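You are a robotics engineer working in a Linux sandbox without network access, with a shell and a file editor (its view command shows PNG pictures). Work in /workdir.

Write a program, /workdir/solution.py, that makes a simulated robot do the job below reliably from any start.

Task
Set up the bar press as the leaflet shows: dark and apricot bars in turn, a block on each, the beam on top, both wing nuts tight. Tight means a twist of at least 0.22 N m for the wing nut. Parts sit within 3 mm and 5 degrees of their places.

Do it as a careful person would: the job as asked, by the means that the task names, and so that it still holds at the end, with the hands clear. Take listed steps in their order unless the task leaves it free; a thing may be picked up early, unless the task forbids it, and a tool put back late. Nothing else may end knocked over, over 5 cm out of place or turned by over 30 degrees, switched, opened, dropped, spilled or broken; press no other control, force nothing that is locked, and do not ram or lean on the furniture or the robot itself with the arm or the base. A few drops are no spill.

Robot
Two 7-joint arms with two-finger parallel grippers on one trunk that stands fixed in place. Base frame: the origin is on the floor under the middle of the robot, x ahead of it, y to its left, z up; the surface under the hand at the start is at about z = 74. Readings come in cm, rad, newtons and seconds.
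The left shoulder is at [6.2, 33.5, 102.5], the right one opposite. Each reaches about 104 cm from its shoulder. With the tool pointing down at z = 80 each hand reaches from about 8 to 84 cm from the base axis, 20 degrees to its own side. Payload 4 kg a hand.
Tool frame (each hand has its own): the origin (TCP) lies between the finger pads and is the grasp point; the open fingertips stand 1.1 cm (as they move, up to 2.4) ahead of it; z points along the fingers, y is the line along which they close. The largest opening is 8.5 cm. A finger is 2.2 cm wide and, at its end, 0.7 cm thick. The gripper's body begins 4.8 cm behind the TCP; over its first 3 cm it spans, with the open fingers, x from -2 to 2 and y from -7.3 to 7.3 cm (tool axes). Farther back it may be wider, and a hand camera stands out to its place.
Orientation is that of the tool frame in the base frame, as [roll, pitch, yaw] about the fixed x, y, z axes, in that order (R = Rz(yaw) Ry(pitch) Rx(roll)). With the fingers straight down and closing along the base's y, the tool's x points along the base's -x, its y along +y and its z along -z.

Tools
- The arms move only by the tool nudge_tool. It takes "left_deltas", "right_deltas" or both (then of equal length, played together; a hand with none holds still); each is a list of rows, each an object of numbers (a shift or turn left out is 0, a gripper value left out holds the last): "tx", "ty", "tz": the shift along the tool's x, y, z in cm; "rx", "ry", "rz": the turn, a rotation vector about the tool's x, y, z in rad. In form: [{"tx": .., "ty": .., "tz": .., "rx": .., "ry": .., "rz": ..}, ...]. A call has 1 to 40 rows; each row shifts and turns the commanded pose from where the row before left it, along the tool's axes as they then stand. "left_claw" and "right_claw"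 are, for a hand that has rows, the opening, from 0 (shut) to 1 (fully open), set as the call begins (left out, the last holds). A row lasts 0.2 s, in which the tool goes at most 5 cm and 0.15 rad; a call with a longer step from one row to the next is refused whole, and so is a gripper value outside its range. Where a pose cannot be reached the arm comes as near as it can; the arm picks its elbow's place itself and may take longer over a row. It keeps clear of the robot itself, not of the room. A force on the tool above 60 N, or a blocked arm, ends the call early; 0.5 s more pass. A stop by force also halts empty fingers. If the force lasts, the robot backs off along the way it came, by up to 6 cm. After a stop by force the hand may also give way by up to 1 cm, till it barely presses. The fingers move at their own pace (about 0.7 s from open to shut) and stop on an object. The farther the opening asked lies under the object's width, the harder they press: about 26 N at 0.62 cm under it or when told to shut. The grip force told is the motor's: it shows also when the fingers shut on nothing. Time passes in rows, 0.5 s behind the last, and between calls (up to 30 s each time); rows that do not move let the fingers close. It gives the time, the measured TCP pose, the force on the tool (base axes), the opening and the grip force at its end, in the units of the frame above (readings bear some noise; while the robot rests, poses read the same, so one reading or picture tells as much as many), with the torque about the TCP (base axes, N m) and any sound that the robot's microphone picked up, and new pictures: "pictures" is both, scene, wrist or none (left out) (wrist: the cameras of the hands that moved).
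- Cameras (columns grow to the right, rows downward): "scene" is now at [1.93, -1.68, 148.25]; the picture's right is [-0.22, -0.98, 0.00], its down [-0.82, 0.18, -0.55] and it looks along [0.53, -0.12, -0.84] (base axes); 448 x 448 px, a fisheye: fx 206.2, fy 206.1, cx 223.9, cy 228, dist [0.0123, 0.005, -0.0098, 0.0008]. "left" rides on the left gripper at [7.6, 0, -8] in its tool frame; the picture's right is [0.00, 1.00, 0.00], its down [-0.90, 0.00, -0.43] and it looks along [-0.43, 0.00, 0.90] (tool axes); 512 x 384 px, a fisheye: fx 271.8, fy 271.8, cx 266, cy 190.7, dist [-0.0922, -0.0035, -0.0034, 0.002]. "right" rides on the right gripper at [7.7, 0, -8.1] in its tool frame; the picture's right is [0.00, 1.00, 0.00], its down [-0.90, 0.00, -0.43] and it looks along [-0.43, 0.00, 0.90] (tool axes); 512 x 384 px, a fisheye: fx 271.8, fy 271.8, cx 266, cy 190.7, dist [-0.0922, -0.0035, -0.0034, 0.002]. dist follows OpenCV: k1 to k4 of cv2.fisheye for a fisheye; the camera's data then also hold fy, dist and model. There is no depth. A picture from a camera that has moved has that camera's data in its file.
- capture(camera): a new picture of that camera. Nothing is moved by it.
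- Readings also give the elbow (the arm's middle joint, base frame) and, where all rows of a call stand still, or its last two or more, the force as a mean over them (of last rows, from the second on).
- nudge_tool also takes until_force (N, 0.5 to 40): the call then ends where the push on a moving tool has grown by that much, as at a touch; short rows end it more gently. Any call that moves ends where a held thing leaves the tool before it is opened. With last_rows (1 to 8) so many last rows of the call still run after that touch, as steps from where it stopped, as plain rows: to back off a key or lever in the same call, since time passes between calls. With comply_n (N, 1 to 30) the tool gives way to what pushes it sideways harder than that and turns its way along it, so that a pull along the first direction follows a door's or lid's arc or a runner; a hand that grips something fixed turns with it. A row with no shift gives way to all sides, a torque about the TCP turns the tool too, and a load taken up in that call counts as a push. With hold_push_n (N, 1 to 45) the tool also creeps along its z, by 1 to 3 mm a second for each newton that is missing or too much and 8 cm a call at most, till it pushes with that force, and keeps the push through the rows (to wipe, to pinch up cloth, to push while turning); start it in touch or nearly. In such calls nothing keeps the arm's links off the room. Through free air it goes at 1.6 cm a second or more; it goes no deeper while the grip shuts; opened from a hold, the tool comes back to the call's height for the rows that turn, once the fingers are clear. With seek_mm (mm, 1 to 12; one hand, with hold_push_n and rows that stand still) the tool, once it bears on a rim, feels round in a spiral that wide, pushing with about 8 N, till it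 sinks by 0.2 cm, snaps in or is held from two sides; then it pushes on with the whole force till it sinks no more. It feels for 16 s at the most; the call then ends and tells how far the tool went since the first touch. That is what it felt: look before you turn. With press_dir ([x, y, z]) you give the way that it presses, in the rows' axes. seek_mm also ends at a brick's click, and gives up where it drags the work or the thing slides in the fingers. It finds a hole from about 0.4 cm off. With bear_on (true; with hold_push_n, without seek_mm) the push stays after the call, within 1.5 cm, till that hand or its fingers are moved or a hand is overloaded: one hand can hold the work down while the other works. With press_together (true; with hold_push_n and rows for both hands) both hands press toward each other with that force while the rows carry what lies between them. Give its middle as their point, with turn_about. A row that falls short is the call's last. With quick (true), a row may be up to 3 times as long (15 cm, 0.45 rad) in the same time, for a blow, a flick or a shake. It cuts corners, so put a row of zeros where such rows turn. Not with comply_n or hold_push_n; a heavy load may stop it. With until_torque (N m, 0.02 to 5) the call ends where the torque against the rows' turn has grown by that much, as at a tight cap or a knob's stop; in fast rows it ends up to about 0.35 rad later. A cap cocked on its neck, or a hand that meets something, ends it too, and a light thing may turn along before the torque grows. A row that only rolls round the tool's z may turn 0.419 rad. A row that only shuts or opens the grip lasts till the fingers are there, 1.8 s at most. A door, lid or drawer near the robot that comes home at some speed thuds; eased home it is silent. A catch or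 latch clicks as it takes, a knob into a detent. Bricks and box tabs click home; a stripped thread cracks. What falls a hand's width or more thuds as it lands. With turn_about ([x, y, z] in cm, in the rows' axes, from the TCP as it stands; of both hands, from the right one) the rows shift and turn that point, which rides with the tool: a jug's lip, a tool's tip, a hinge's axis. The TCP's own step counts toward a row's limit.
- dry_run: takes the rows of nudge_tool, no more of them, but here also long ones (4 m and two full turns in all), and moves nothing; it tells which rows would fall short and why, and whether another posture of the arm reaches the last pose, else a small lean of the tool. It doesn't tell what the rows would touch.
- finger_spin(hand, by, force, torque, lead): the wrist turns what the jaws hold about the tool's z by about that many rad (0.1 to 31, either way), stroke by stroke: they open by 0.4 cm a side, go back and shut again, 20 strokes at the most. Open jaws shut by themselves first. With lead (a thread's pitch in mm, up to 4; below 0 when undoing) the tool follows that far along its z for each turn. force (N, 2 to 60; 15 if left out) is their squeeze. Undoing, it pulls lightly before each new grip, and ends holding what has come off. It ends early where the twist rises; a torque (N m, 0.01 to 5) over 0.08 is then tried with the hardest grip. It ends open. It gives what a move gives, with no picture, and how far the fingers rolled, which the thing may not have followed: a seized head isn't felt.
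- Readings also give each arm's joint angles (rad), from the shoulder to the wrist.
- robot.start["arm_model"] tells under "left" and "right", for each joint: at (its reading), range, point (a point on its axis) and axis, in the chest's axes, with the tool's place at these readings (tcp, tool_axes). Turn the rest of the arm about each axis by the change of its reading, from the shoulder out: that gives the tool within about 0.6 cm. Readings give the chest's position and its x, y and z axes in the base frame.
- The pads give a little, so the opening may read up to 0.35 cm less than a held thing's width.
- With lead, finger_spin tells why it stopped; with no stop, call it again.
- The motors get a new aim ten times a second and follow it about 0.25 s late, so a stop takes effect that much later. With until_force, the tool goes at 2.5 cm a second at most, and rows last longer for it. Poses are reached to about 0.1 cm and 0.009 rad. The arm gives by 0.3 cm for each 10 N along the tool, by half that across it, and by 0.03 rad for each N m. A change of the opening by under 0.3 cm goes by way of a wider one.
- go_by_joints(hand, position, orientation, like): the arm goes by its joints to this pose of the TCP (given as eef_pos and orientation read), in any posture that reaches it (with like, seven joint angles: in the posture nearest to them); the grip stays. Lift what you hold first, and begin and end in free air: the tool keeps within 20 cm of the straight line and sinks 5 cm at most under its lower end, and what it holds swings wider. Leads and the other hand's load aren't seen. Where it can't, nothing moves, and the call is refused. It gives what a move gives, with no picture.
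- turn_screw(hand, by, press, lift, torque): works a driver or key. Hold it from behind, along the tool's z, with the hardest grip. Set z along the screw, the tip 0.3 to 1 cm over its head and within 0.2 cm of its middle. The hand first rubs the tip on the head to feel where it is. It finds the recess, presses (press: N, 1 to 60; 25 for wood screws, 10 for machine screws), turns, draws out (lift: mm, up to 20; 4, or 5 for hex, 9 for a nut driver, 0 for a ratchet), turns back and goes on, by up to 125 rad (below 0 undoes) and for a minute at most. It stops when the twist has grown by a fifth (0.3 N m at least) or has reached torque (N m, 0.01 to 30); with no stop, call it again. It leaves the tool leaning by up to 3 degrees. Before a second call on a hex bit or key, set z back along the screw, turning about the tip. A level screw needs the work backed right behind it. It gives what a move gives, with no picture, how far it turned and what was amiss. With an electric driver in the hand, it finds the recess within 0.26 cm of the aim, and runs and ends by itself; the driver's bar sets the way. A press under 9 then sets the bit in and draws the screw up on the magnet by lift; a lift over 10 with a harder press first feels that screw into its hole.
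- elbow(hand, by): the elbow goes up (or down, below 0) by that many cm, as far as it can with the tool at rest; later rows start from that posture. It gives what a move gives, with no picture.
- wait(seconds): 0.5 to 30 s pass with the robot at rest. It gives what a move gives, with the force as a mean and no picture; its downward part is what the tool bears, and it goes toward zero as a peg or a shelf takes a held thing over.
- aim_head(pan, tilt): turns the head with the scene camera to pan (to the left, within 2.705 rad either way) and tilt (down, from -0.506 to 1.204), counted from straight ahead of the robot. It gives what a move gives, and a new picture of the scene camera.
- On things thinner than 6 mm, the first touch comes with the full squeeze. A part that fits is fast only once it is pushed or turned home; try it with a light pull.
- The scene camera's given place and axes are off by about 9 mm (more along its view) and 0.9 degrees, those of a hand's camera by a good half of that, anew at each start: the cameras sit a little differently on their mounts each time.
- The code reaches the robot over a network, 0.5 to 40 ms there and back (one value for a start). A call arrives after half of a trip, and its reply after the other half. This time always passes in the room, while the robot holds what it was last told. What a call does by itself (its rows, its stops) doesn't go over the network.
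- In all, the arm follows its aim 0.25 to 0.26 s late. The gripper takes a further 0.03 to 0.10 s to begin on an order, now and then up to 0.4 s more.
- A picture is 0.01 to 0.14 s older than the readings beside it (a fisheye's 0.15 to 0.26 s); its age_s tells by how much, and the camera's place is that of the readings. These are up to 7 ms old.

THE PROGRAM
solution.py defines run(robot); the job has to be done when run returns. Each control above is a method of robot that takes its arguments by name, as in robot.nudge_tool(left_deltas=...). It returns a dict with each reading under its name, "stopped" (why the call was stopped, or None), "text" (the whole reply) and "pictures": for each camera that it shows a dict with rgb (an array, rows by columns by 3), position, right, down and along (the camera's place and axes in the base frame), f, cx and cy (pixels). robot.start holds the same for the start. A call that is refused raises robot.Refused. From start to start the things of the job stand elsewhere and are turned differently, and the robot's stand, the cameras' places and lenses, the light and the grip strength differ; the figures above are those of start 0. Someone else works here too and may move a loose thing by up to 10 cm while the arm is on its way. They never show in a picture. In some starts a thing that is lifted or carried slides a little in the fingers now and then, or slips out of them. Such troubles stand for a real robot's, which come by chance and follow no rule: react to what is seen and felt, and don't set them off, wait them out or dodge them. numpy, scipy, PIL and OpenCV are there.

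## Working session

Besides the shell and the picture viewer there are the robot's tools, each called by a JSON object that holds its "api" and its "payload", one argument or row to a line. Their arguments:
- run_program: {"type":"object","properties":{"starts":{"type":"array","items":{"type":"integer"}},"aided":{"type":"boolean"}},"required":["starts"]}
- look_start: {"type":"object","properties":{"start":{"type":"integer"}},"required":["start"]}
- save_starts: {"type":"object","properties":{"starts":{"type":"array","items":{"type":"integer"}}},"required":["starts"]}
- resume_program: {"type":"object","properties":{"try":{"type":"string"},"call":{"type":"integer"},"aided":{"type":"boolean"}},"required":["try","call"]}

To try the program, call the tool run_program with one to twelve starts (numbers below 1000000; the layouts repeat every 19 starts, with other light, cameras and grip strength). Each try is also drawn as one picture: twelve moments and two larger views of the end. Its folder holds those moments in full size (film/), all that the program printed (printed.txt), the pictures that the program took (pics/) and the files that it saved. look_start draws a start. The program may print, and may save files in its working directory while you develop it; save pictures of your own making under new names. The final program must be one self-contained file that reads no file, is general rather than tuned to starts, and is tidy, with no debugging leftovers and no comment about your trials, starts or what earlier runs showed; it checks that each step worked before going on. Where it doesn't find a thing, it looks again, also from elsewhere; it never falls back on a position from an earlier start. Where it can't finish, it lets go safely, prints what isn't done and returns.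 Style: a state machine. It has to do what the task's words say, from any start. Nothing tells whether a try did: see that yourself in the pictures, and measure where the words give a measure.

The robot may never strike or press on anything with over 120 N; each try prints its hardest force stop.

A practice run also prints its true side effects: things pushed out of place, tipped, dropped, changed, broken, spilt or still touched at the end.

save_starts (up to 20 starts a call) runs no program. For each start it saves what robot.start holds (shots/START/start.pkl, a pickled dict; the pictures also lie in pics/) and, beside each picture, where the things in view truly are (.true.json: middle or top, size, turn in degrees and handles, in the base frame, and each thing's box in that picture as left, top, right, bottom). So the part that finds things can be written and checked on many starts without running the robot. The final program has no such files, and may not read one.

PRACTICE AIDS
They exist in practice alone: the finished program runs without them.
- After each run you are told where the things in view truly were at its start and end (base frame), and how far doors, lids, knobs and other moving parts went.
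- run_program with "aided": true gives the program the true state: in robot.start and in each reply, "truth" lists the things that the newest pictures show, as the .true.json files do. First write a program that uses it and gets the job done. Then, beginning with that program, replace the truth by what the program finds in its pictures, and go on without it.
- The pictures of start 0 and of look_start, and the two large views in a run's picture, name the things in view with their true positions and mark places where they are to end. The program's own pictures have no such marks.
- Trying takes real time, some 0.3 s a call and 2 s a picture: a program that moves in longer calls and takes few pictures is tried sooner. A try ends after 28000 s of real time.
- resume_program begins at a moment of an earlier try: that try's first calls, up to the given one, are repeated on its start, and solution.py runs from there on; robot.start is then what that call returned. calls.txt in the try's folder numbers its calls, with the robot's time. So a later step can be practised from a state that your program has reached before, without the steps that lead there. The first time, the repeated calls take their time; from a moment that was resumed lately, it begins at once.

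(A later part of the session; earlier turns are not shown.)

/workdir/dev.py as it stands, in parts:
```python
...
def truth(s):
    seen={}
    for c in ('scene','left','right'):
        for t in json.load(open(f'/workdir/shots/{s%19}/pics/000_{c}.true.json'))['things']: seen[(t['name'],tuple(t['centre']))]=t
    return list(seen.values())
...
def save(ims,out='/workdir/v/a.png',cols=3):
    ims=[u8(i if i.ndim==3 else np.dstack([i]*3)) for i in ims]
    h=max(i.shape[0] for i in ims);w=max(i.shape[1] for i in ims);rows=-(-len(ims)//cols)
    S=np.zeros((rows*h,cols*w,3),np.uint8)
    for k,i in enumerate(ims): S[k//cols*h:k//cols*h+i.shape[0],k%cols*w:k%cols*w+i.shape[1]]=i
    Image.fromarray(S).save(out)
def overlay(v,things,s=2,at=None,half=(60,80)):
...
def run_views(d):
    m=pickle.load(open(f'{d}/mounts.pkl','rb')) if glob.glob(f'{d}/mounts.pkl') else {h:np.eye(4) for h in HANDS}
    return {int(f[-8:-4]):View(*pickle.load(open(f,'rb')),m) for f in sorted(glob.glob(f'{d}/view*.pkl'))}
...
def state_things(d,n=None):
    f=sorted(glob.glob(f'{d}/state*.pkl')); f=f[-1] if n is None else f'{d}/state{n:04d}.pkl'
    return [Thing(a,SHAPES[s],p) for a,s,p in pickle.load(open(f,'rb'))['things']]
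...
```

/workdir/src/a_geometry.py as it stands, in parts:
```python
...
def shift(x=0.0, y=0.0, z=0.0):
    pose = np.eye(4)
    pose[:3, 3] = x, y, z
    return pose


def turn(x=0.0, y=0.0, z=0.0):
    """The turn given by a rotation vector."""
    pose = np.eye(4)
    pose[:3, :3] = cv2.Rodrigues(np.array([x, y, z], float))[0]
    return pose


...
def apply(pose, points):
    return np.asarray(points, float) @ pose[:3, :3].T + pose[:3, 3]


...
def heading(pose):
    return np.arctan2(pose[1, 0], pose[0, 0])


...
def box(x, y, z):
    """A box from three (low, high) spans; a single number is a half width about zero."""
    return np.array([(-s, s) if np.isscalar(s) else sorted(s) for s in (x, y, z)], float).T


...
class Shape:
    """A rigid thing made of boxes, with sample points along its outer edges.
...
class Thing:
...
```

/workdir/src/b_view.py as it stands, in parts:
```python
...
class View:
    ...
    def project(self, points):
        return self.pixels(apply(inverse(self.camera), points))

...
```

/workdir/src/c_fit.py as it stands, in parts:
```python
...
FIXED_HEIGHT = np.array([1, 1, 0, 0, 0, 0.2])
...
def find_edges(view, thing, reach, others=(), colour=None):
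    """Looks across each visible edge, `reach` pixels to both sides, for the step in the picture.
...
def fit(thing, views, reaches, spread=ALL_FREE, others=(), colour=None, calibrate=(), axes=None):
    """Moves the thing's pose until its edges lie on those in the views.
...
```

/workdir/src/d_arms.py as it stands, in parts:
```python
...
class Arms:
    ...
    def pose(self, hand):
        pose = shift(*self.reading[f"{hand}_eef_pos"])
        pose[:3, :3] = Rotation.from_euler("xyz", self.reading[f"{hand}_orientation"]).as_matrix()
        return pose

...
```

```bash
cd /workdir; cat src/g_cell.py src/h_job.py
```

```text
# ---------------------------------------------------------------- moving about the table

PARKS = {"left": tool_pose((32, 48, 104), 0.5), "right": tool_pose((32, -48, 104), -0.5)}
FREE_AIR_Z = 87.5


class Cell:
    """The arms among the known things. One hand works while the other is parked."""

    def __init__(self, robot):
        self.arms = Arms(robot)
        self.things = [TABLE, SHOULDER_BAR]
        self.loads = {}
        self.busy = set(HANDS)

    def named(self, *names):
        return [thing for thing in self.things if thing.name in names]

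    def is_free(self, hand, pose, margin=1.0):
        return (self.arms.kinematics[hand].spare(pose) > 0
                and clearance(hand_boxes(FULL_OPENING), pose, self.things) > margin)

    def raised(self, hand, pose, floor):
        """The pose lifted until the hand and its load are above the floor."""
        corners = hand_boxes(self.arms.opening(hand)).reshape(-1, 3)
        corners = np.concatenate([corners, corners * (-1, -1, 1)])
        if hand in self.loads:
            corners = np.concatenate([corners, apply(self.loads[hand].pose, self.loads[hand].shape.corners)])
        lift = floor - apply(pose, corners)[:, 2].min()
        return self.arms.kinematics[hand].within_reach(shift(z=lift) @ pose) if lift > 0.7 else pose

    def route(self, hand, goal):
        """Up, across and down; higher across if the leaflet is in the way."""
        start = self.arms.pose(hand)
        for floor in FREE_AIR_Z + np.array([0, 7, 14]):
            up, over = self.raised(hand, start, floor), self.raised(hand, goal, floor)
            across = self.arms.leg(hand, up, over, 4.5)
            if all(clearance(hand_boxes(FULL_OPENING), pose, self.named("leaflet")) > 1 for pose in across[::2]):
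                break
        return [pose for pose, end in ((up, start), (over, goal)) if pose is not end] + [goal]

    def park(self, hand):
        if hand in self.busy:
            self.go(hand, self.route(hand, PARKS[hand]))
            self.busy.remove(hand)

    def go(self, hand, route, **options):
        stopped = self.arms.move({hand: route}, **options)
        if stopped:
            raise Setback(f"the {hand} arm was stopped on its way: {stopped}")

    def travel(self, hand, goal, opening=None):
        """Takes the hand to a pose in free air, with the other hand out of the way."""
        self.park(other_hand(hand))
        self.busy.add(hand)
        self.go(hand, self.route(hand, goal), **claw(hand, opening))
        if gap(self.arms.pose(hand), goal)[0] > 1.5:
            raise Setback(f"the {hand} arm did not get where it should")

    def look_from(self, hand, pose):
        self.travel(hand, pose, FULL_OPENING)
        return self.arms.look(hand)[0]

    def vantage(self, hand, target, distance, yaws, slants, sideways=0.0):
        """The first free pose that shows the target; yaws count from the way the shoulder faces it."""
        x, y, _ = target - self.arms.kinematics[hand].shoulder
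        for yaw, slant, farther in itertools.product(yaws, slants, (0, 5)):
            pose = view_pose(target, distance + farther, np.arctan2(y, x) + yaw, slant) @ shift(y=sideways)
            if self.is_free(hand, pose):
                return pose
        return None

    def strain(self, hand, pose):
        """How awkward a pose is for the arm; infinite if it is out of reach."""
        spare = self.arms.kinematics[hand].spare(pose)
        return 2 * np.arccos(min(1, -pose[2, 2])) + 2 * max(0, 0.4 - spare) if spare > 0 else np.inf

    def plan(self, thing, goals, choices, drop=0.0):
        """The easiest transfer of the thing to one of the goals in which the hand touches nothing else, or None."""
        options = []
        for hand, grip in itertools.product(HANDS, choices):
            tool = thing.pose @ grip.pose
            if tool[2, 2] < -0.4 and (cost := grip.cost + self.strain(hand, tool)) < np.inf:
                options += [Transfer(thing, hand, grip, goal, cost + self.strain(hand, shift(z=4) @ goal @ grip.pose))
                            for goal in goals if (goal @ grip.pose)[2, 2] < -0.4]
        others, crowded = [other for other in self.things if other is not thing], []
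        for option in sorted(options, key=lambda option: option.cost):
            grip = option.grip
            if option.cost == np.inf or any(grip is known for known in crowded):
                continue
            if clearance(grip.boxes(0.45), thing.pose @ grip.pose, self.things) < 0.12:
                crowded.append(grip)
                continue
            for height in np.arange(drop * 0.8, drop + 0.01, 0.1):
                goal = shift(z=height) @ option.goal
                if clearance(grip.boxes(0.25), goal @ grip.pose, others) > 0.15:
                    return replace(option, goal=goal)
        return None

    def feel(self, hand, travel, force, step=0.4):
        """Moves the hand by a vector, `step` cm a row, till it meets that force. Tells whether it did."""
        return self.arms.nudge({hand: self.arms.steps(hand, travel, step)}, until_force=force) is not None


def other_hand(hand):
    return HANDS[1 - HANDS.index(hand)]


def claw(hand, opening):
    return {} if opening is None else {f"{hand}_claw": float(np.clip(opening / FULL_OPENING, 0, 1))}
# ---------------------------------------------------------------- the job

SURVEY = {"left": [(36, 36), (64, 36), (64, 10), (36, 10)], "right": [(36, -16), (64, -16), (64, -44), (36, -44)]}
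STOCK = {"wall": 2, "plate": 5, "beam": 1, "apricot bar": 2, "block": 4, "dark bar": 2, "nut": 2}


class Job(Cell):
    """Each state is a method that gives the next one."""

    def __init__(self, robot):
        super().__init__(robot)
        self.views, self.base, self.places = [], None, places()

    def sweep(self, back=0.0):
        views = []
        for spots in zip(*SURVEY.values()):
            poses = {hand: view_pose(np.array([x - back, y, MAT_Z]), 36, 0, 0.09 + back / 30)
                     for hand, (x, y) in zip(HANDS, spots)}
            if views:
                self.arms.move({hand: [pose] for hand, pose in poses.items()})
            else:
                for hand, pose in poses.items():
                    self.arms.take_posture(hand, pose)
            views += self.arms.look(*HANDS)
        self.busy = set(HANDS)
        return views

    def survey(self):
        self.views = self.sweep()
        for name in ("leaflet", "base"):
            self.things += find(name, self.views, WORK_AREA, self.things, 1)
        self.base, = self.named("base")
        if self.base.pose[1, 0] < 0:
            self.base.pose = self.base.pose @ HALF_TURN
        return self.calibrate

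    def calibrate(self):
        for hand in reversed(HANDS):
            for yaw, slant in ((1.9, 0.5), (0, 0.15), (-1.9, 0.45)):
                pose = self.vantage(hand, self.base.pose[:3, 3], 27, yaw * np.array([1, 0.7, 0.4]),
                                    slant + np.array([0, 0.2, 0.4]))
                if pose is not None:
                    self.views.append(self.look_from(hand, pose))
        views = best_views(self.views, self.base, [], 12)
        fit(self.base, views, (20, 14, 10, 6), colour=golden, calibrate=HANDS)
        fit(self.base, views, (4, 3), calibrate=HANDS)
        self.base.pose[2, 3] = MAT_Z + BASE_HEIGHT
        match = fit(self.base, views, (4, 3, 2, 2), ALL_FREE * (1, 1, 0, 1, 1, 1), calibrate=HANDS, axes=self.base.pose)
        log("calibrated", match, self.base.pose[:3, 3], heading(self.base.pose))
        return self.take_stock

    def take_stock(self):
        for name in ("mat", "tray"):
            self.things += find(name, self.views, WORK_AREA, self.things, 1)
        self.area = np.round(self.named("mat")[0].pose[:2, 3])[:, None] + ((-20, 42), (-64, 48))
        for name, count in STOCK.items():
            found = find(name, self.views, self.area, self.things, count)
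            self.things += found
            if name == "plate":
                self.things += [Thing("rack", RACK, t.pose @ shift(z=t.shape.high[2])) for t in self.named("wall", "plate")]
            log(name, [thing.middle.round(1).tolist() for thing in found])
        return self.choose

    # ------------------------------------------------------------ fetching a part

    def loose(self, name):
        return [thing for thing in self.named(name) if all(place.part is not thing for place in self.places)]

    def plan_fitting(self, part):
        goals = same_poses(part.shape, self.base.pose @ self.place.seat)
        if part.shape is NUT:
            goals = [goals[0] @ turn(z=yaw) for yaw in np.arange(0, 2 * np.pi, np.pi / 6)]
        return self.plan(part, goals, FITTING_GRIPS[part.shape], self.place.drop)

    def choose(self):
        self.place = next((place for place in self.places if place.part is None), None)
        if self.place is None:
            return None
        parts = self.loose(self.place.name)
        plans = [plan for plan in map(self.plan_fitting, parts) if plan]
        self.transfer = min(plans, key=lambda plan: plan.cost, default=None)
        self.part = self.transfer.thing if plans else parts[0]
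        return self.inspect

    def inspect(self):
        """Looks at the part from both sides, since it may have been moved, and plans how to take it."""
        target = self.part.middle
        hand = min(HANDS, key=lambda hand: np.linalg.norm(target - self.arms.kinematics[hand].shoulder))
        yaw = 0.0
        if self.transfer:
            hand, tool = self.transfer.hand, self.part.pose @ self.transfer.grip.pose
            yaw = wrap(heading(tool) - self.arms.kinematics[hand].bearing(tool))
        poses = ((each, self.vantage(each, target, 17 + 1.3 * self.part.shape.high[0], yaw * np.array([1, 0.5, 0]), (0.26, 0.55, 0.8), side))
                 for each in (hand, other_hand(hand)) for side in (-8, 8, 0))
        self.views = [self.look_from(*pair) for pair in itertools.islice((pair for pair in poses if pair[1] is not None), 2)]
        self.things.remove(self.part)
        DEBUG.clear()
        found = find(self.part.name, self.views, around(target, self.part.shape.high[0] + 5), self.things, 1)
        log("inspect", self.part.name, hand, [d[2:] for d in DEBUG[:2]])
        spread = KINDS[self.part.name].rests[-1][1]
        matches = [refine(guess, self.views, self.things, spread) for guess in [self.part] + found]
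        log("  matches", matches)
        if max(matches) < KINDS[self.part.name].least_match:
            raise Setback(f"the {self.part.name} is not where it was")
        self.part = ([self.part] + found)[np.argmax(matches)]
        self.things.append(self.part)
        if self.part.shape is WALL:
            turn_slots_right(self.part, self.views)
            refine(self.part, self.views, self.things, FIXED_HEIGHT)
        log("  moved by", self.part.middle - target, "tilt", np.degrees(np.arccos(self.part.pose[2, 2].clip(-1, 1))))
        self.transfer = self.plan_fitting(self.part)
        if not self.transfer:
            raise Setback("no plan")
        return self.pick

    def pick(self):
        hand, grip, part = self.transfer.hand, self.transfer.grip, self.part
        self.travel(hand, part.pose @ grip.pose @ shift(z=-3.5), grip.opening(0.45 if part.shape is PLATE else 0.7))
        view, = self.arms.look(hand)
        before = part.middle
        match = fit(part, self.views + [view], (4, 2, 2), FIXED_HEIGHT if part.shape in (WALL, PLATE) else LEVEL, neighbours(part, self.things, 12))
        log("  hover", hand, self.transfer.cost, grip.pose[:3, 3], match, part.middle - before, fit(part, [view], (2,), LEVEL * 1e-4), self.arms.opening(hand))
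        tool = part.pose @ grip.pose
        self.go(hand, [tool @ shift(z=-2.2)], speed=1.0)
        if self.feel(hand, 2.2 * tool[:3, 2], 6):
            log("  touched", self.arms.pose(hand)[:3, 3] - tool[:3, 3], self.arms.force(hand))
        log("  at grip", (inverse(tool) @ self.arms.pose(hand))[:3, 3], self.arms.force(hand))
        self.arms.set_opening(hand, 0)
        log("  closed", (inverse(tool) @ self.arms.pose(hand))[:3, 3], self.arms.force(hand), self.arms.opening(hand), self.arms.reading[f"{hand}_gripper_force"])
        if abs(self.arms.opening(hand) - grip.width + 0.1) > 0.3:
            raise Setback(f"the {part.name} is not between the fingers")
        slip = inverse(self.arms.pose(hand)) @ tool
        self.things.remove(part)
        self.loads[hand] = Thing(part.name, part.shape, shift(slip[0, 3], 0, slip[2, 3]) @ inverse(grip.pose))
        self.go(hand, [shift(z=3.5) @ self.arms.pose(hand)], speed=1.0)
        log("  lifted", self.arms.force(hand), self.arms.opening(hand))
        return self.align

    # ------------------------------------------------------------ fitting a part

    def held(self, hand):
        load = self.loads[hand]
        return Thing(load.name, load.shape, self.arms.pose(hand) @ load.pose)

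    def seat(self):
        """The place in the base's frame. Plates, bars and blocks go by the walls, which have some play."""
        walls = [(inverse(self.base.pose) @ place.part.pose - place.seat)[:3, 3] for place in self.places[:2] if place.part]
        if self.place.name in ("wall", "beam", "nut"):
            return self.place.seat
        x, y, _ = np.mean(walls, axis=0)
        return shift(x, y) @ self.place.seat @ turn(z=(walls[1][0] - walls[0][0]) / (2 * GROOVE_Y))

    def tool_at(self, height, offset=np.eye(4)):
        """The tool's pose with its load that far above the seat, and offset in the base's axes."""
        load, seat = self.loads[self.transfer.hand], self.seat()
        middle = shift(*seat[:3, 3])
        seats = same_poses(load.shape, self.base.pose @ shift(z=height) @ middle @ offset @ inverse(middle) @ seat)
        if load.shape is NUT:
            seats = [seats[0] @ turn(z=heading(inverse(seats[0]) @ self.transfer.goal))]
        return min(seats, key=lambda seat: gap(seat, self.transfer.goal)[1]) @ inverse(load.pose)

    def height(self):
        """How far the load is above its seat."""
        return self.arms.pose(self.transfer.hand)[2, 3] - self.tool_at(0)[2, 3]

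    def measure(self, hand):
        view, = self.arms.look(hand)
        held = self.held(hand)
        before = held.pose
        match = fit(held, [view], (6, 3, 2), np.array([0.01, 0.03, 0.01, 0, 0.001, 0.004]), axes=view.tool)
        self.loads[hand].pose = inverse(view.tool) @ held.pose
        log("  load", match, (inverse(view.tool) @ held.pose @ inverse(before) @ view.tool)[:3, 3] * 10, rotation_vector(inverse(view.tool) @ held.pose @ inverse(before) @ view.tool) * 1000)
        before = self.base.pose
        parts = [place.part for place in self.places if place.part]
        match = fit(self.base, [view], (6, 3, 2), FIXED_HEIGHT * 0.03, parts + [held])
        step = inverse(before) @ self.base.pose
        log("  base", match, step[:3, 3] * 10, heading(step) * 1000)
        for part in parts:
            part.pose = self.base.pose @ inverse(before) @ part.pose
        for place in self.places[:2]:
            if place.part:
                place.part.pose = self.base.pose @ place.seat
                match = fit(place.part, [view], (4, 2, 2), FIXED_HEIGHT * 0.05, [p for p in parts if p is not place.part] + [held, self.base])
                step = inverse(self.base.pose @ place.seat) @ place.part.pose
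                log("  wall", match, step[:3, 3] * 10, heading(step) * 1000)

    def align(self):
        hand = self.transfer.hand
        self.travel(hand, self.tool_at(self.place.entry + 1.0, self.place.slant))
        return self.insert

    def state(self, tag):
        hand = self.transfer.hand
        seat, axes = self.tool_at(0), self.base.pose[:3, :3]
        step = self.arms.pose(hand) @ inverse(seat)
        held = self.held(hand).pose; want = seat @ self.loads[hand].pose
        log("  " + tag, (held[:3, 3] - want[:3, 3]) @ axes * 10, (rotation_vector(step) @ axes * 1000).round(), self.arms.force(hand) @ axes, self.arms.torque(hand) @ axes, bool(self.arms.reading["stopped"]))

    def insert(self):
        hand, place = self.transfer.hand, self.place
        for count, (x, y) in enumerate(place.probes):
            if count % 3 == 0:
                self.measure(hand)
            aim = self.tool_at(place.entry + 0.3 + place.dip, shift(x, y) @ place.slant)
            tip = apply(inverse(self.tool_at(0)) @ self.base.pose, self.seat()[:3, 3] + (8.8 * (place.dip > 0), 0, 0))
            self.arms.settle(hand, aim, tip)
            self.state(f"settled {x, y}")
            self.feel(hand, (0, 0, -0.8), 2.5, 0.15)
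            self.state("entered")
            if self.height() < place.entry + place.dip - 0.3:
                break
            self.arms.nudge({hand: self.arms.steps(hand, (0, 0, 0.5), 0.5)})
        else:
            raise Setback("blocked")
        if place.name == "wall":
            self.feel(hand, 0.7 * self.base.pose[:3, 0], 2.5, 0.1)
            self.state("slid")
            foot = apply(inverse(self.tool_at(0)) @ self.base.pose, self.seat()[:3, 3])
            level = shift(*apply(self.arms.pose(hand), foot) - apply(self.tool_at(0), foot) - 0.03 * self.base.pose[:3, 0] - (0, 0, 0.35)) @ self.tool_at(0)
            self.arms.move({hand: [level]}, speed=0.3, until_force=4)
            self.state("level")
        release = self.transfer.goal[2, 3] - (self.base.pose @ place.seat)[2, 3] if place.drop else -0.3
        self.feel(hand, (0, 0, release - self.height()), 5, 0.2)
        self.state("seated")
        if place.name == "wall":
            self.feel(hand, 0.25 * (self.base.pose @ place.seat)[:3, 1], 2.0, 0.1)
            self.state("outward")
        return self.release

    def release(self):
        hand = self.transfer.hand
        self.arms.set_opening(hand, self.transfer.grip.opening(0.3))
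        load = self.loads.pop(hand)
        self.place.part = Thing(load.name, load.shape, self.base.pose @ self.place.seat)
        self.things.append(self.place.part)
        self.go(hand, [shift(z=3) @ self.arms.pose(hand)], speed=1.5)
        return self.choose
```

```bash
cd /workdir; cat devrun.py; echo ------; cat ex6.py; echo ------; cat dev.py; echo -----; cat t3.py; echo ----; cat resume.txt upto.txt; ls runs; ls runs/025_start3 | head -30
```

```text
import pickle, os, time, traceback
np.set_printoptions(precision=2, suppress=True, linewidth=200)
LOG = open('log.txt', 'w')
JOB = []
def log(*a):
    print(f"[{JOB[0].arms.reading['clock']:.0f}s #{JOB[0].arms.robot.calls}]", *[round(float(x), 3) if isinstance(x, (float, np.floating)) else x for x in a], file=LOG, flush=True)
class Counted:
    def __init__(self, robot): self.r, self.calls, self.start, self.Refused, self.shots = robot, 0, robot.start, robot.Refused, []
    def __getattr__(self, name):
        def call(**k):
            self.calls += 1
            reply = getattr(self.r, name)(**k)
            if name == 'capture':
                A = JOB[0].arms; h = k['camera']
                pickle.dump((reply['pictures'][h], h, A.pose(h), A.opening(h)), open(f'view{self.calls:04d}.pkl', 'wb'))
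            return reply
        return call
SHAPES = dict(BASE=BASE, WALL=WALL, PLATE=PLATE, BAR=BAR, BLOCK=BLOCK, BEAM=BEAM, NUT=NUT, MAT=MAT, TRAY=TRAY, LEAFLET=LEAFLET, RACK=RACK, TABLE=TABLE.shape, SB=SHOULDER_BAR.shape)
def dump(job):
    nm = {id(v): k for k, v in SHAPES.items()}
    idx = lambda t: next((i for i, x in enumerate(job.things) if x is t), None)
    pickle.dump(job.arms.mounts, open('mounts.pkl', 'wb'))
    pickle.dump(dict(things=[(t.name, nm[id(t.shape)], t.pose) for t in job.things], mounts=dict(job.arms.mounts), parts=[idx(p.part) for p in job.places],
                     area=job.area, busy=job.busy, start={k: v for k, v in job.arms.reading.items() if k != 'pictures'}, calls=job.arms.robot.calls),
                open(f'state{job.arms.robot.calls:04d}.pkl', 'wb'))
def restore(robot, path):
    d = pickle.load(open(path, 'rb'))
    c = Counted(robot); c.start = {**d['start'], **robot.start, 'pictures': pickle.load(open('/workdir/shots/0/start.pkl', 'rb'))['pictures']}; c.calls = d['calls']
    job = Job(c); JOB.append(job)
    job.things = [Thing(n, SHAPES[s], p) for n, s, p in d['things']]
    job.arms.mounts.update(d['mounts']); job.area = d['area']; job.busy = d['busy']; job.base, = job.named('base')
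    for p, i in zip(job.places, d['parts']): p.part = None if i is None else job.things[i]
    return job
def begin(robot):
    if robot.start['clock'] > 1:
        job = restore(robot, open('/workdir/resume.txt').read().strip()); return job, job.choose
    job = Job(Counted(robot)); JOB.append(job); return job, job.survey
------
def run(robot):
    job, state = begin(robot)
    try:
        while state:
            if state == job.choose:
                dump(job)
                if sum(p.part is not None for p in job.places) >= int(open('/workdir/upto.txt').read()): break
            state = state()
    except Setback as e:
        log('SETBACK', e); print('SETBACK', e)
------
import pickle,glob,json,time
for f in sorted(glob.glob('/workdir/src/*.py')): exec(compile(open(f).read(),f,'exec'))
from PIL import Image
np.set_printoptions(precision=2,suppress=True,linewidth=160)
def load(path):
    L=pickle.load(open(path,'rb')); m={v[1]:inverse(v[2])@camera_pose(v[0]) for v in L[::-1]}
    return [View(*v,m) for v in L],m
def truth(s):
    seen={}
    for c in ('scene','left','right'):
        for t in json.load(open(f'/workdir/shots/{s%19}/pics/000_{c}.true.json'))['things']: seen[(t['name'],tuple(t['centre']))]=t
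    return list(seen.values())
def u8(a): return np.clip(a,0,255).astype(np.uint8)
def save(ims,out='/workdir/v/a.png',cols=3):
    ims=[u8(i if i.ndim==3 else np.dstack([i]*3)) for i in ims]
    h=max(i.shape[0] for i in ims);w=max(i.shape[1] for i in ims);rows=-(-len(ims)//cols)
    S=np.zeros((rows*h,cols*w,3),np.uint8)
    for k,i in enumerate(ims): S[k//cols*h:k//cols*h+i.shape[0],k%cols*w:k%cols*w+i.shape[1]]=i
    Image.fromarray(S).save(out)
def overlay(v,things,s=2,at=None,half=(60,80)):
    im=u8(cv2.resize(v.rgb,None,fx=s,fy=s,interpolation=cv2.INTER_CUBIC)).copy()
    for t in things:
        P=apply(t.pose,t.shape.points); P=P[v.sees(P,things)]
        for u in v.project(P): cv2.circle(im,tuple(int(a) for a in np.round((u*s+(s-1)/2)*4)),3,(0,255,0),-1,cv2.LINE_AA,2)
    if at is not None:
        u=np.clip(v.project(np.array(at,float)),0,511);u=(u*s).astype(int);b=200*s;im=cv2.copyMakeBorder(im,b,b,b,b,0)
        im=im[u[1]+b-half[0]*s:u[1]+b+half[0]*s,u[0]+b-half[1]*s:u[0]+b+half[1]*s]
    return im
def data(s):
    V,m=load(sorted(glob.glob(f'/workdir/runs/00[89]_start{s}/views.pkl'))[-1])
    import os
    if os.path.exists(f'/workdir/v/mounts{s}.pkl'): m.update(pickle.load(open(f'/workdir/v/mounts{s}.pkl','rb'))[0])
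    return V
LAY=[s for s in range(19) if s!=1]
def things_of(s):
    sh={k:v.shape for k,v in KINDS.items()}; sh['rack']=RACK; sh['table']=TABLE.shape; sh['shoulder bar']=SHOULDER_BAR.shape
    return [Thing(n,sh[n],p) for n,p in pickle.load(open(f'/workdir/v/things{s}.pkl','rb'))]
def run_views(d):
    m=pickle.load(open(f'{d}/mounts.pkl','rb')) if glob.glob(f'{d}/mounts.pkl') else {h:np.eye(4) for h in HANDS}
    return {int(f[-8:-4]):View(*pickle.load(open(f,'rb')),m) for f in sorted(glob.glob(f'{d}/view*.pkl'))}
def facing(v,c,half=3.2,res=55,normal=None,up=(0,0,1)):
    """picture rectified on a plane through c; red ticks every cm"""
    n=unit(v.camera[:3,3]-c) if normal is None else unit(np.array(normal,float)); r=unit(np.cross(up,n)); u=np.cross(n,r)
    t=np.arange(-half,half,1/res); G=c+t[None,:,None]*r-t[:,None,None]*u
    px=v.project(G).astype(np.float32); im=u8(cv2.remap(v.rgb,px[...,0],px[...,1],cv2.INTER_CUBIC)).copy()
    for k in np.arange(-int(half),int(half)+.1,.5):
        i=int(round((k+half)*res)); L=4+6*(k%1==0)+8*(k==0)
        if 0<=i<len(t): im[:L,i]=im[i,:L]=im[-L:,i]=im[i,-L:]=(255,0,0)
    return im
SHAPES = dict(BASE=BASE, WALL=WALL, PLATE=PLATE, BAR=BAR, BLOCK=BLOCK, BEAM=BEAM, NUT=NUT, MAT=MAT, TRAY=TRAY, LEAFLET=LEAFLET, RACK=RACK, TABLE=TABLE.shape, SB=SHOULDER_BAR.shape)
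def state_things(d,n=None):
    f=sorted(glob.glob(f'{d}/state*.pkl')); f=f[-1] if n is None else f'{d}/state{n:04d}.pkl'
    return [Thing(a,SHAPES[s],p) for a,s,p in pickle.load(open(f,'rb'))['things']]
def job_of(d,n=None):
    f=sorted(glob.glob(f'{d}/state*.pkl')); f=f[-1] if n is None else f'{d}/state{n:04d}.pkl'
    D=pickle.load(open(f,'rb'))
    class R: start={**D['start'],'pictures':pickle.load(open('/workdir/shots/0/start.pkl','rb'))['pictures']}
    job=Job(R); job.arms.mounts.update(D['mounts']); job.things=[Thing(a,SHAPES[s],p) for a,s,p in D['things']]; job.base,=job.named('base'); job.area=D['area']
    for p,i in zip(job.places,D['parts']): p.part=None if i is None else job.things[i]
    return job
def log(*a): print(*a)
-----
exec(open('/workdir/dev.py').read())
import sys
NAME={'press base':'base','side wall':'wall','cross plate':'plate','press block':'block'}
def log(*a): pass
for s in sys.argv[1:]:
    if '_' in s: V=list(run_views('runs/'+s).values())[:14]; s=int(s.split('start')[1])%19
    else: s=int(s); V=data(s)
    class R: start=pickle.load(open(f'shots/{s}/start.pkl','rb'))
    t0=time.time(); DEBUG.clear(); job=Job(R); job.views=V; job.sweep=lambda *a:V; job.arms.mounts=V[0].mounts
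    job.survey(); job.take_stock(); things=job.things
    pickle.dump([(t.name,t.pose) for t in things],open(f'v/things{s}.pkl','wb')); pickle.dump(DEBUG,open(f'v/dbg{s}.pkl','wb'))
    out=[]
    for t in truth(s):
        n=NAME.get(t['name'],t['name']); c=[x for x in things if x.name==n]
        if not c: out.append(('none',n)); continue
        x=min(c,key=lambda x:np.linalg.norm(x.middle-t['centre'])); e=np.linalg.norm(x.middle-t['centre']); tilt=np.degrees(np.arccos(x.pose[2,2]))
        if 'bar' in n: tilt=min(tilt,180-tilt); t['tilt']=min(t['tilt'],180-t['tilt'])
        if e>.35 or abs(tilt-t['tilt'])>5: out.append((n,t['centre'],t['tilt'],(x.middle-t['centre']).round(2).tolist(),round(tilt)))
    print(s,round(time.time()-t0),len(things),'slots',[round(np.degrees(heading(t.pose))) for t in things if t.name=='wall'],[(t.name[0],*t.middle[:2].round().astype(int).tolist(),round(np.degrees(np.arccos(t.pose[2,2])))) for t in things if t.name in('mat','nut','beam')],out,flush=True)
----
/workdir/runs/024_start3/state0192.pkl
16
002_start1
003_start2
004_start2
005_start2
006_start16
007_start16
008_start0
008_start1
008_start10
008_start14
008_start3
008_start5
008_start8
008_start9
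009_start1
009_start11
009_start12
009_start13
009_start15
009_start16
009_start17
009_start18
009_start2
009_start4
009_start6
009_start7
010_start10
011_start10
012_start3
013_start3
014_start3
015_start3
016_start3
017_start3
018_start3
019_start3
020_start3
021_start3
022_start3
023_start3
024_start3
025_start3
calls.txt
film
film.png
log.txt
mounts.pkl
pics
printed.txt
solution.py
state0192.pkl
state0217.pkl
view0195.pkl
view0198.pkl
view0201.pkl
view0208.pkl
view0220.pkl
view0223.pkl
view0226.pkl
```

```bash
cd /workdir; cat runs/025_start3/log.txt; cat runs/024_start3/log.txt | cut -c1-200 | tail -70; cat runs/025_start3/printed.txt | head -50
```

```text
[331s #198] inspect plate right [(0.67, array([0.89]))]
[331s #198]   matches [np.float64(0.6783625730994152), np.float64(0.9011627906976745)]
[331s #198]   moved by [-0.64  0.06  0.  ] tilt 0.0
[334s #201]   hover right 0.473 [-2.3  -0.    4.36] 0.836 [-0.01 -0.03  0.  ] 0.621 1.18
[337s #203]   at grip [-0.09  0.05  0.02] [ 1.1 -0.3 -0.6]
[338s #204]   closed [-0.08 -0.05 -0.  ] [0.7 0.3 0.1] 0.28 22.5
[340s #205]   lifted [ 0.   0.  -0.8] 0.28
[346s #208]   load 0.796 [-0.01 -0.04 -0.  ] [ 0.   -0.01  1.34]
[346s #208]   base 0.861 [0.38 0.62 0.  ] 1.181
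[346s #208]   wall 0.723 [-0.1   0.09  0.  ] -4.137
[346s #208]   wall 0.9 [-0.26 -0.34  0.  ] 0.524
[351s #213]   settled (0, 0) [-0.37 -0.34 37.54] [-6. -5. -1.] [ 0.3  0.1 -0.8] [0.07 0.01 0.02] False
[353s #214]   entered [-0.48 -0.13 30.14] [-6. -5. -1.] [-0.7 -0.2  0.9] [-0.   -0.02 -0.  ] False
[357s #215]   seated [-0.61 -0.69  0.94] [-6. -5. -1.] [0.3 0.6 0. ] [-0.01  0.02  0.02] True
[368s #223] inspect dark bar right [(0.79, array([0.6 , 0.58, 0.67, 0.52, 0.51]))]
[368s #223]   matches [np.float64(0.6566666666666666), np.float64(0.6528112449799196)]
[368s #223]   moved by [0.05 0.13 0.08] tilt 29.159
[373s #226]   hover right 1.396 [-0.    0.    3.74] 0.595 [-0.01 -0.05 -0.06] 0.473 4.44
[376s #228]   at grip [-0.05 -0.01  0.13] [ 0.4 -0.3  0.1]
[377s #229]   closed [-0.09  0.02 -0.25] [ 2.7 -0.7  4.2] 0.0 20.1
[377s #229] SETBACK the dark bar is not between the fingers
[172s #99] inspect plate left [(0.53, array([0.92]))]
[172s #99]   matches [np.float64(0.925), np.float64(0.925)]
[172s #99]   moved by [-0.05 -0.08  0.  ] tilt 0.0
[175s #102]   hover left 0.003 [-0.    0.    4.36] 0.804 [-0.01 -0.    0.  ] 0.56 1.17
[178s #104]   at grip [ 0.02 -0.02  0.11] [ 0.3  0.5 -0.1]
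[179s #105]   closed [ 0.02 -0.03  0.1 ] [ 0.9 -0.5  2.4] 0.31 21.7
[181s #106]   lifted [ 0.2 -0.3 -0.4] 0.31
[186s #109]   load 0.732 [-0.02  0.55 -0.  ] [-0.   -0.02  2.94]
[186s #109]   base 0.9 [-0.38  0.42  0.  ] 3.559
[186s #109]   wall 0.711 [-0.3  -0.64 -0.  ] -1.851
[186s #109]   wall 0.831 [ 0.54  0.5  -0.  ] 2.119
[192s #114]   settled (0, 0) [-0.19 -0.35 37.6 ] [-2. -3. -1.] [ 0.2 -0.3  0.8] [ 0.01  0.03 -0.01] False
[193s #115]   entered [ 0.1   0.26 29.5 ] [-2. -3. -1.] [1.6 0.3 0.1] [-0.03  0.02 -0.02] False
[198s #116]   seated [-0.22 -0.2   0.5 ] [-2. -3. -1.] [-0.7  0.5  0.7] [ 0.05 -0.02 -0.02] True
[212s #125] inspect plate right [(0.68, array([0.95]))]
[212s #125]   matches [np.float64(0.9431818181818182), np.float64(0.9431818181818182)]
[212s #125]   moved by [-0.01 -0.05  0.  ] tilt 0.0
[215s #128]   hover right 0.003 [ 0.   -0.    4.36] 0.926 [-0. -0.  0.] 0.637 1.2
[218s #130]   at grip [-0.01  0.01  0.05] [0.1 0.6 0. ]
[219s #131]   closed [-0.01  0.01  0.06] [0.  0.9 0.1] 0.27 22.0
[221s #132]   lifted [-0.1  0.  -0.3] 0.27
[226s #135]   load 0.795 [-0.02 -0.1  -0.01] [ 0.   -0.    0.32]
[226s #135]   base 0.827 [ 0.27 -0.96 -0.  ] -0.674
[226s #135]   wall 0.775 [-0.04 -0.03 -0.  ] 2.367
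[226s #135]   wall 0.819 [ 0.17 -0.29  0.  ] -3.612
[229s #137]   settled (0, 0) [-0.02  0.21 37.17] [-2. -3.  2.] [-0.4 -0.4 -0.1] [ 0.   -0.02  0.05] False
[230s #138]   entered [ 0.19 -0.08 29.67] [-2. -1.  2.] [-0.2 -0.9  0.3] [ 0.02  0.   -0.02] False
[235s #139]   seated [-0.01  0.3   0.77] [-1.  6.  3.] [ 0.3 -0.5  0.8] [0.05 0.01 0.01] True
[252s #148] inspect plate left [(0.59, array([0.9]))]
[252s #148]   matches [np.float64(0.9), np.float64(0.90625)]
[252s #148]   moved by [-0.1  -0.07  0.  ] tilt 0.0
[255s #151]   hover left 0.056 [-0.    0.    4.36] 0.821 [-0.01 -0.01  0.  ] 0.585 1.21
[258s #153]   at grip [ 0.   -0.04  0.12] [-0.2  0.1  0.6]
[259s #154]   closed [ 0.   -0.04  0.13] [-0.3  0.  -0.3] 0.29 21.5
[261s #155]   lifted [-0.3 -0.1 -0.4] 0.29
[266s #158]   load 0.696 [-0.02  0.57 -0.  ] [ 0.   -0.02  3.51]
[266s #158]   base 0.83 [-0.33  0.65  0.  ] -0.004
[266s #158]   wall 0.718 [-0.39 -0.23  0.  ] 0.854
[266s #158]   wall 0.748 [ 0.02  0.24 -0.  ] 0.706
[270s #161]   settled (0, 0) [-0.06  0.07 37.13] [-5. -3.  2.] [ 0.5 -0.1  0.5] [ 0.02 -0.02 -0.01] False
[271s #162]   entered [ 0.15  0.04 29.93] [-6. -1.  2.] [ 0.  -0.3  0.7] [ 0.02  0.01 -0.01] False
[276s #163]   seated [-0.08 -0.04  0.43] [-4. -1.  2.] [-0.5 -0.1  0.6] [ 0.06 -0.01 -0.01] True
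[293s #172] inspect plate right [(0.55, array([0.95]))]
[293s #172]   matches [np.float64(0.9523809523809523), np.float64(0.9523809523809523)]
[293s #172]   moved by [-0.09  0.04  0.  ] tilt 0.0
[297s #175]   hover right 0.463 [-2.3  -0.    4.36] 0.909 [ 0.   -0.01  0.  ] 0.782 1.19
[300s #177]   at grip [ 0.05 -0.03  0.11] [ 1.  -0.8  0.3]
[301s #178]   closed [ 0.05 -0.02  0.09] [-0.4  0.8  0.1] 0.26 22.2
[303s #179]   lifted [ 0.6 -0.4  0. ] 0.26
[309s #182]   load 0.811 [-0.01 -0.1  -0.  ] [ 0.   -0.    1.27]
[309s #182]   base 0.942 [ 0.14 -0.69 -0.  ] 1.659
[309s #182]   wall 0.901 [ 0.25 -0.1  -0.  ] -0.028
[309s #182]   wall 0.849 [-0.58  0.11 -0.  ] -5.648
[315s #188]   settled (0, 0) [ 0.21  0.1  37.87] [-2.  0.  2.] [0.5 0.2 0.2] [-0.01  0.02 -0.01] False
[317s #189]   entered [ 0.1   0.66 28.69] [-1.  0.  2.] [-0.1 -0.1  0.2] [-0.02 -0.04 -0.  ] False
[321s #190]   seated [0.17 0.55 0.47] [-2.  0.  2.] [-0.5 -0.5  0.8] [0. 0. 0.] True
[329s #195] inspect plate right [(0.71, array([0.])), (0.53, array([0.]))]
[329s #195]   matches [0.0]
[329s #195] SETBACK the plate is not where it was
SETBACK the dark bar is not between the fingers
```

View /workdir/runs/025_start3/film.png

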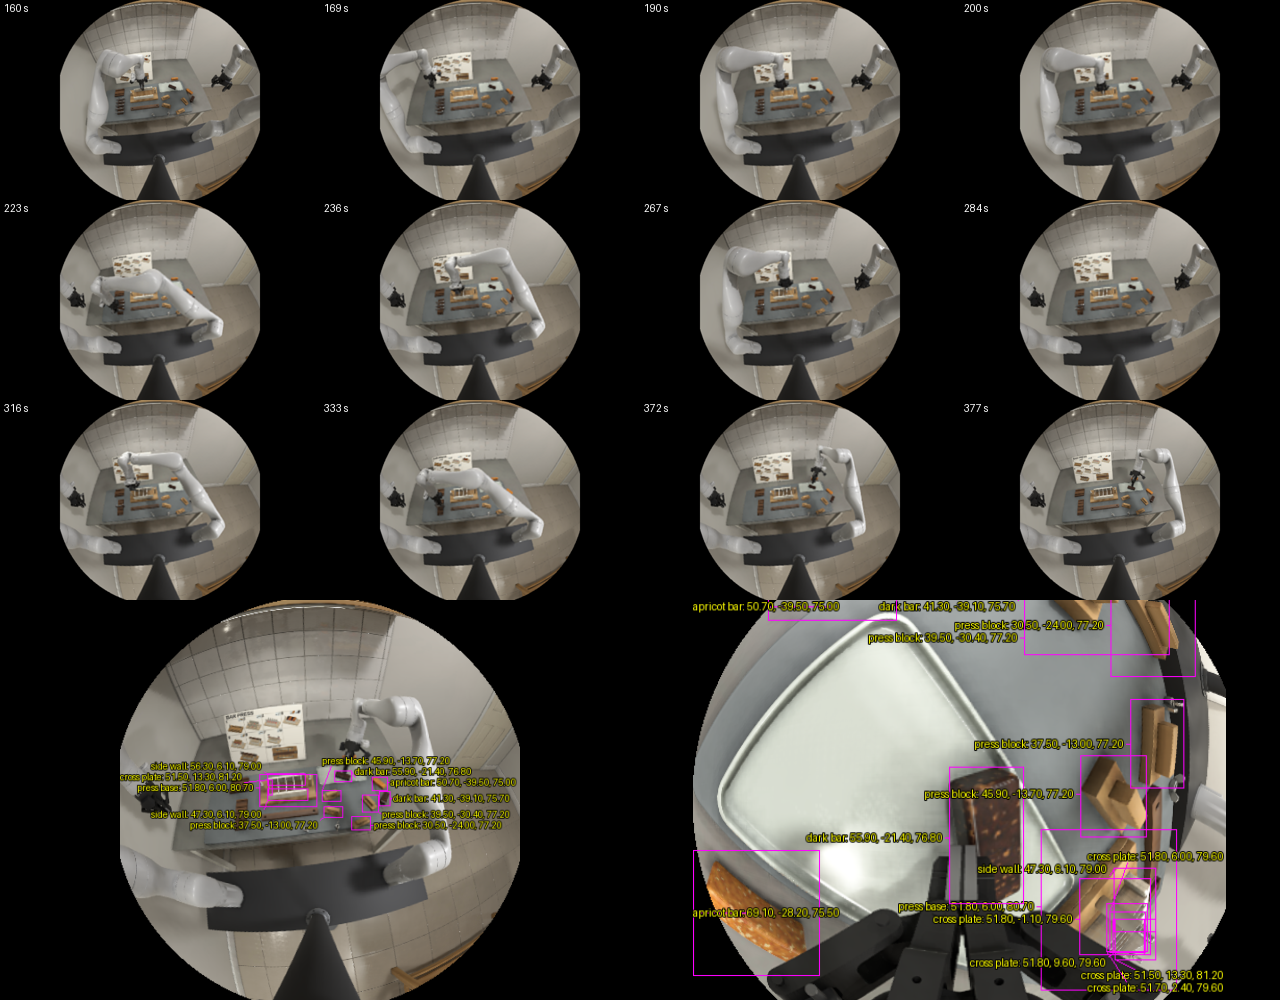

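```bash
cd /workdir; cat > /tmp/a.py <<'E'
exec(open('/workdir/dev.py').read())
V=run_views('runs/025_start3'); T=state_things('runs/025_start3')
bars=[t for t in T if 'bar' in t.name and t.name!='shoulder bar']
for b in bars: print(b.name,b.middle,np.degrees(heading(b.pose)),np.degrees(np.arccos(b.pose[2,2])))
for t in truth(3):
    if 'bar' in t['name']: print(t)
b=min(bars,key=lambda b:np.linalg.norm(b.middle-(56,-21,77)))
ims=[]
for k in (220,223,226):
    ims.append(overlay(V[k],[],4,b.middle,(60,70)))
for k in (220,223,226):
    ims.append(overlay(V[k],[b],4,b.middle,(60,70)))
save(ims)
E
OMP_NUM_THREADS=1 python /tmp/a.py
```

```text
apricot bar [ 50.68 -39.51  74.99] 34.34192688367097 0.0
apricot bar [ 69.13 -28.21  75.57] 91.28856980395858 90.0
dark bar [ 57.09 -22.55  76.92] 54.44778821875124 8.537736462515939e-07
dark bar [ 41.3 -39.1  75.7] 141.01162249874113 13.196230313298436
{'name': 'dark bar', 'centre': [57.1, -22.5, 76.8], 'size': [3.0, 7.6, 2.0], 'yaw': 145.0, 'tilt': 0, 'foot_top_z': [75.8, 77.8], 'box': [262, 178, 316, 223]}
{'name': 'apricot bar', 'centre': [69.1, -28.2, 75.5], 'size': [3.0, 7.6, 2.0], 'yaw': 36.0, 'tilt': 90, 'foot_top_z': [74.0, 77.0], 'box': [228, 251, 275, 271]}
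{'name': 'dark bar', 'centre': [41.3, -39.1, 75.7], 'size': [3.0, 7.6, 2.0], 'yaw': -131.0, 'tilt': 13, 'foot_top_z': [73.9, 77.5], 'box': [144, 63, 191, 121]}
{'name': 'apricot bar', 'centre': [50.7, -39.5, 75.0], 'size': [3.0, 7.6, 2.0], 'yaw': -56.0, 'tilt': 0, 'foot_top_z': [74.0, 76.0], 'box': [147, 129, 196, 183]}
```

View /workdir/v/a.png

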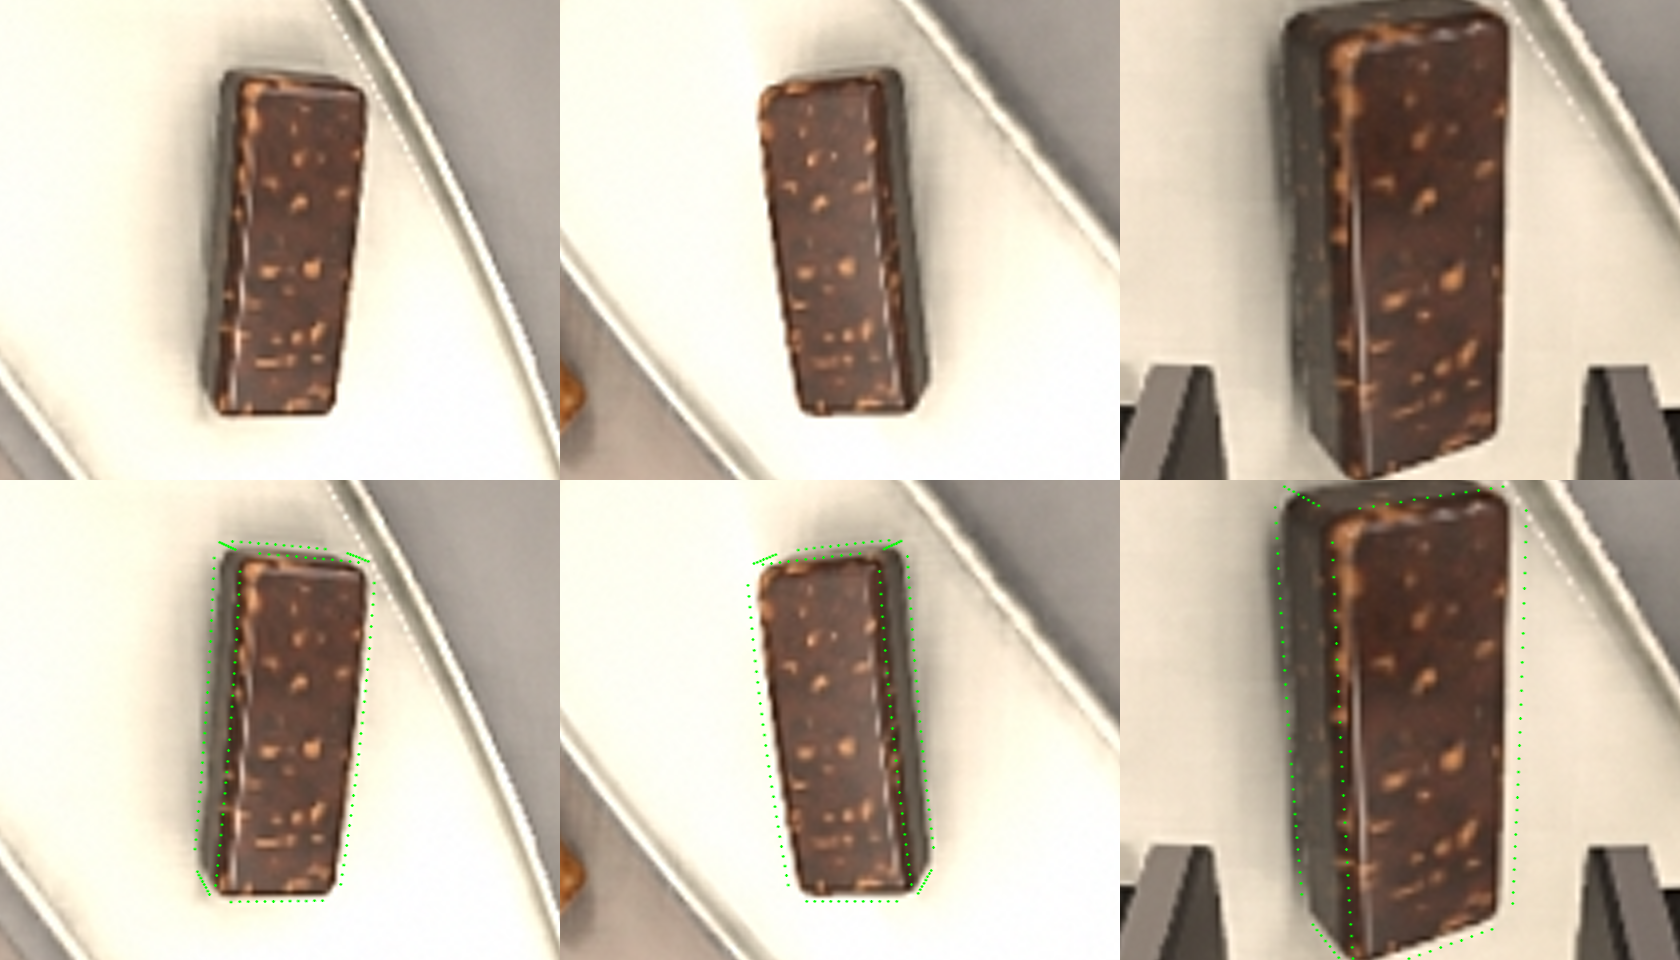

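```bash
cd /workdir; cat > /tmp/a.py <<'E'
exec(open('/workdir/dev.py').read())
V=run_views('runs/025_start3'); T=state_things('runs/025_start3')
vs=[V[k] for k in (220,223,226)]
for r in (0.25,0.35,0.45,0.55):
  for (l,w,h) in ((3.8,1.5,2.0),(3.75,1.45,2.0),(3.75,1.45,1.9)):
    S=Shape([box(l,w,(0,h))],rounding=r,spacing=0.25)
    b=Thing('dark bar',S,shift(57.1,-22.5,75.8)@turn(z=np.radians(55)))
    m=fit(b,vs,(6,4,3),FIXED_HEIGHT,colour=brown)
    m2=fit(b,vs,(3,2,2),FIXED_HEIGHT)
    res=[]
    for v in vs:
        p,px,n,f=find_edges(v,b,3); e=((v.project(apply(b.pose,p))-px)*n).sum(1)
        res.append(np.median(np.abs(e[f])))
    print(r,l,w,h,round(m,2),round(m2,2),b.middle,np.degrees(heading(b.pose)).round(1),np.round(res,2))
for s in range(19):
    print(s,[(t['name'][:5]+t['name'][-3:],t['centre'],t['tilt']) for t in truth(s) if t['name'] in('dark bar','apricot bar','press block') and (t['tilt'] or abs(t['foot_top_z'][0]-75.4)>0.15 and abs(t['foot_top_z'][0]-74)>0.15 and abs(t['foot_top_z'][0]-75.8)>0.15)], sum(t['name'] in('dark bar','apricot bar','press block') for t in truth(s)))
E
OMP_NUM_THREADS=1 python /tmp/a.py
```

```text
0.25 3.8 1.5 2.0 0.26 0.45 [ 57.25 -22.5   76.8 ] 54.8 [0.67 1.12 0.96]
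0.25 3.75 1.45 2.0 0.27 0.69 [ 57.12 -22.47  76.8 ] 54.2 [0.34 0.37 0.76]
0.25 3.75 1.45 1.9 0.35 0.71 [ 57.13 -22.43  76.75] 54.3 [0.45 0.51 0.48]
0.35 3.8 1.5 2.0 0.26 0.62 [ 57.13 -22.46  76.8 ] 54.0 [0.44 0.53 0.88]
0.35 3.75 1.45 2.0 0.33 0.71 [ 57.13 -22.46  76.8 ] 54.5 [0.41 0.3  0.45]
0.35 3.75 1.45 1.9 0.44 0.63 [ 57.13 -22.44  76.75] 54.2 [0.67 0.66 0.73]
0.45 3.8 1.5 2.0 0.28 0.76 [ 57.13 -22.44  76.8 ] 54.3 [0.33 0.38 0.4 ]
0.45 3.75 1.45 2.0 0.42 0.61 [ 57.11 -22.47  76.8 ] 54.8 [0.6  0.67 0.66]
0.45 3.75 1.45 1.9 0.44 0.44 [ 57.11 -22.42  76.75] 54.1 [0.86 1.13 1.08]
0.55 3.8 1.5 2.0 0.36 0.68 [ 57.13 -22.44  76.8 ] 54.4 [0.48 0.42 0.61]
0.55 3.75 1.45 2.0 0.48 0.47 [ 57.07 -22.43  76.8 ] 55.0 [0.84 1.36 0.69]
0.55 3.75 1.45 1.9 0.41 0.56 [ 57.09 -22.27  76.75] 54.2 [0.59 0.9  1.05]
0 [('pressock', [55.7, -51.4, 75.6], 90), ('apricbar', [73.4, -40.7, 75.7], 12)] 8
1 [] 8
2 [('apricbar', [51.5, -33.2, 75.9], 14)] 8
3 [('apricbar', [69.1, -28.2, 75.5], 90), ('dark bar', [41.3, -39.1, 75.7], 13)] 8
4 [] 8
5 [('dark bar', [45.8, -42.3, 75.6], 35), ('pressock', [31.5, -43.1, 76.6], 13)] 8
6 [] 8
7 [] 8
8 [('apricbar', [52.5, -39.6, 75.5], 90)] 8
9 [('pressock', [76.3, -8.2, 75.4], 111), ('dark bar', [56.9, -43.8, 75.7], 14), ('pressock', [48.3, -44.6, 76.5], 11)] 8
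10 [('dark bar', [64.1, -16.1, 75.5], 90), ('dark bar', [61.3, 10.8, 76.1], 18), ('apricbar', [51.8, -39.1, 75.8], 13)] 8
11 [('pressock', [63.5, -43.6, 76.6], 12)] 8
12 [] 8
13 [('apricbar', [67.3, -43.2, 75.9], 14)] 8
14 [('pressock', [42.5, -57.0, 75.4], 111)] 8
15 [('apricbar', [63.7, -33.7, 75.7], 11)] 8
16 [] 8
17 [('dark bar', [38.4, -42.1, 75.8], 17)] 8
18 [('dark bar', [51.2, -48.0, 75.8], 17)] 8
```

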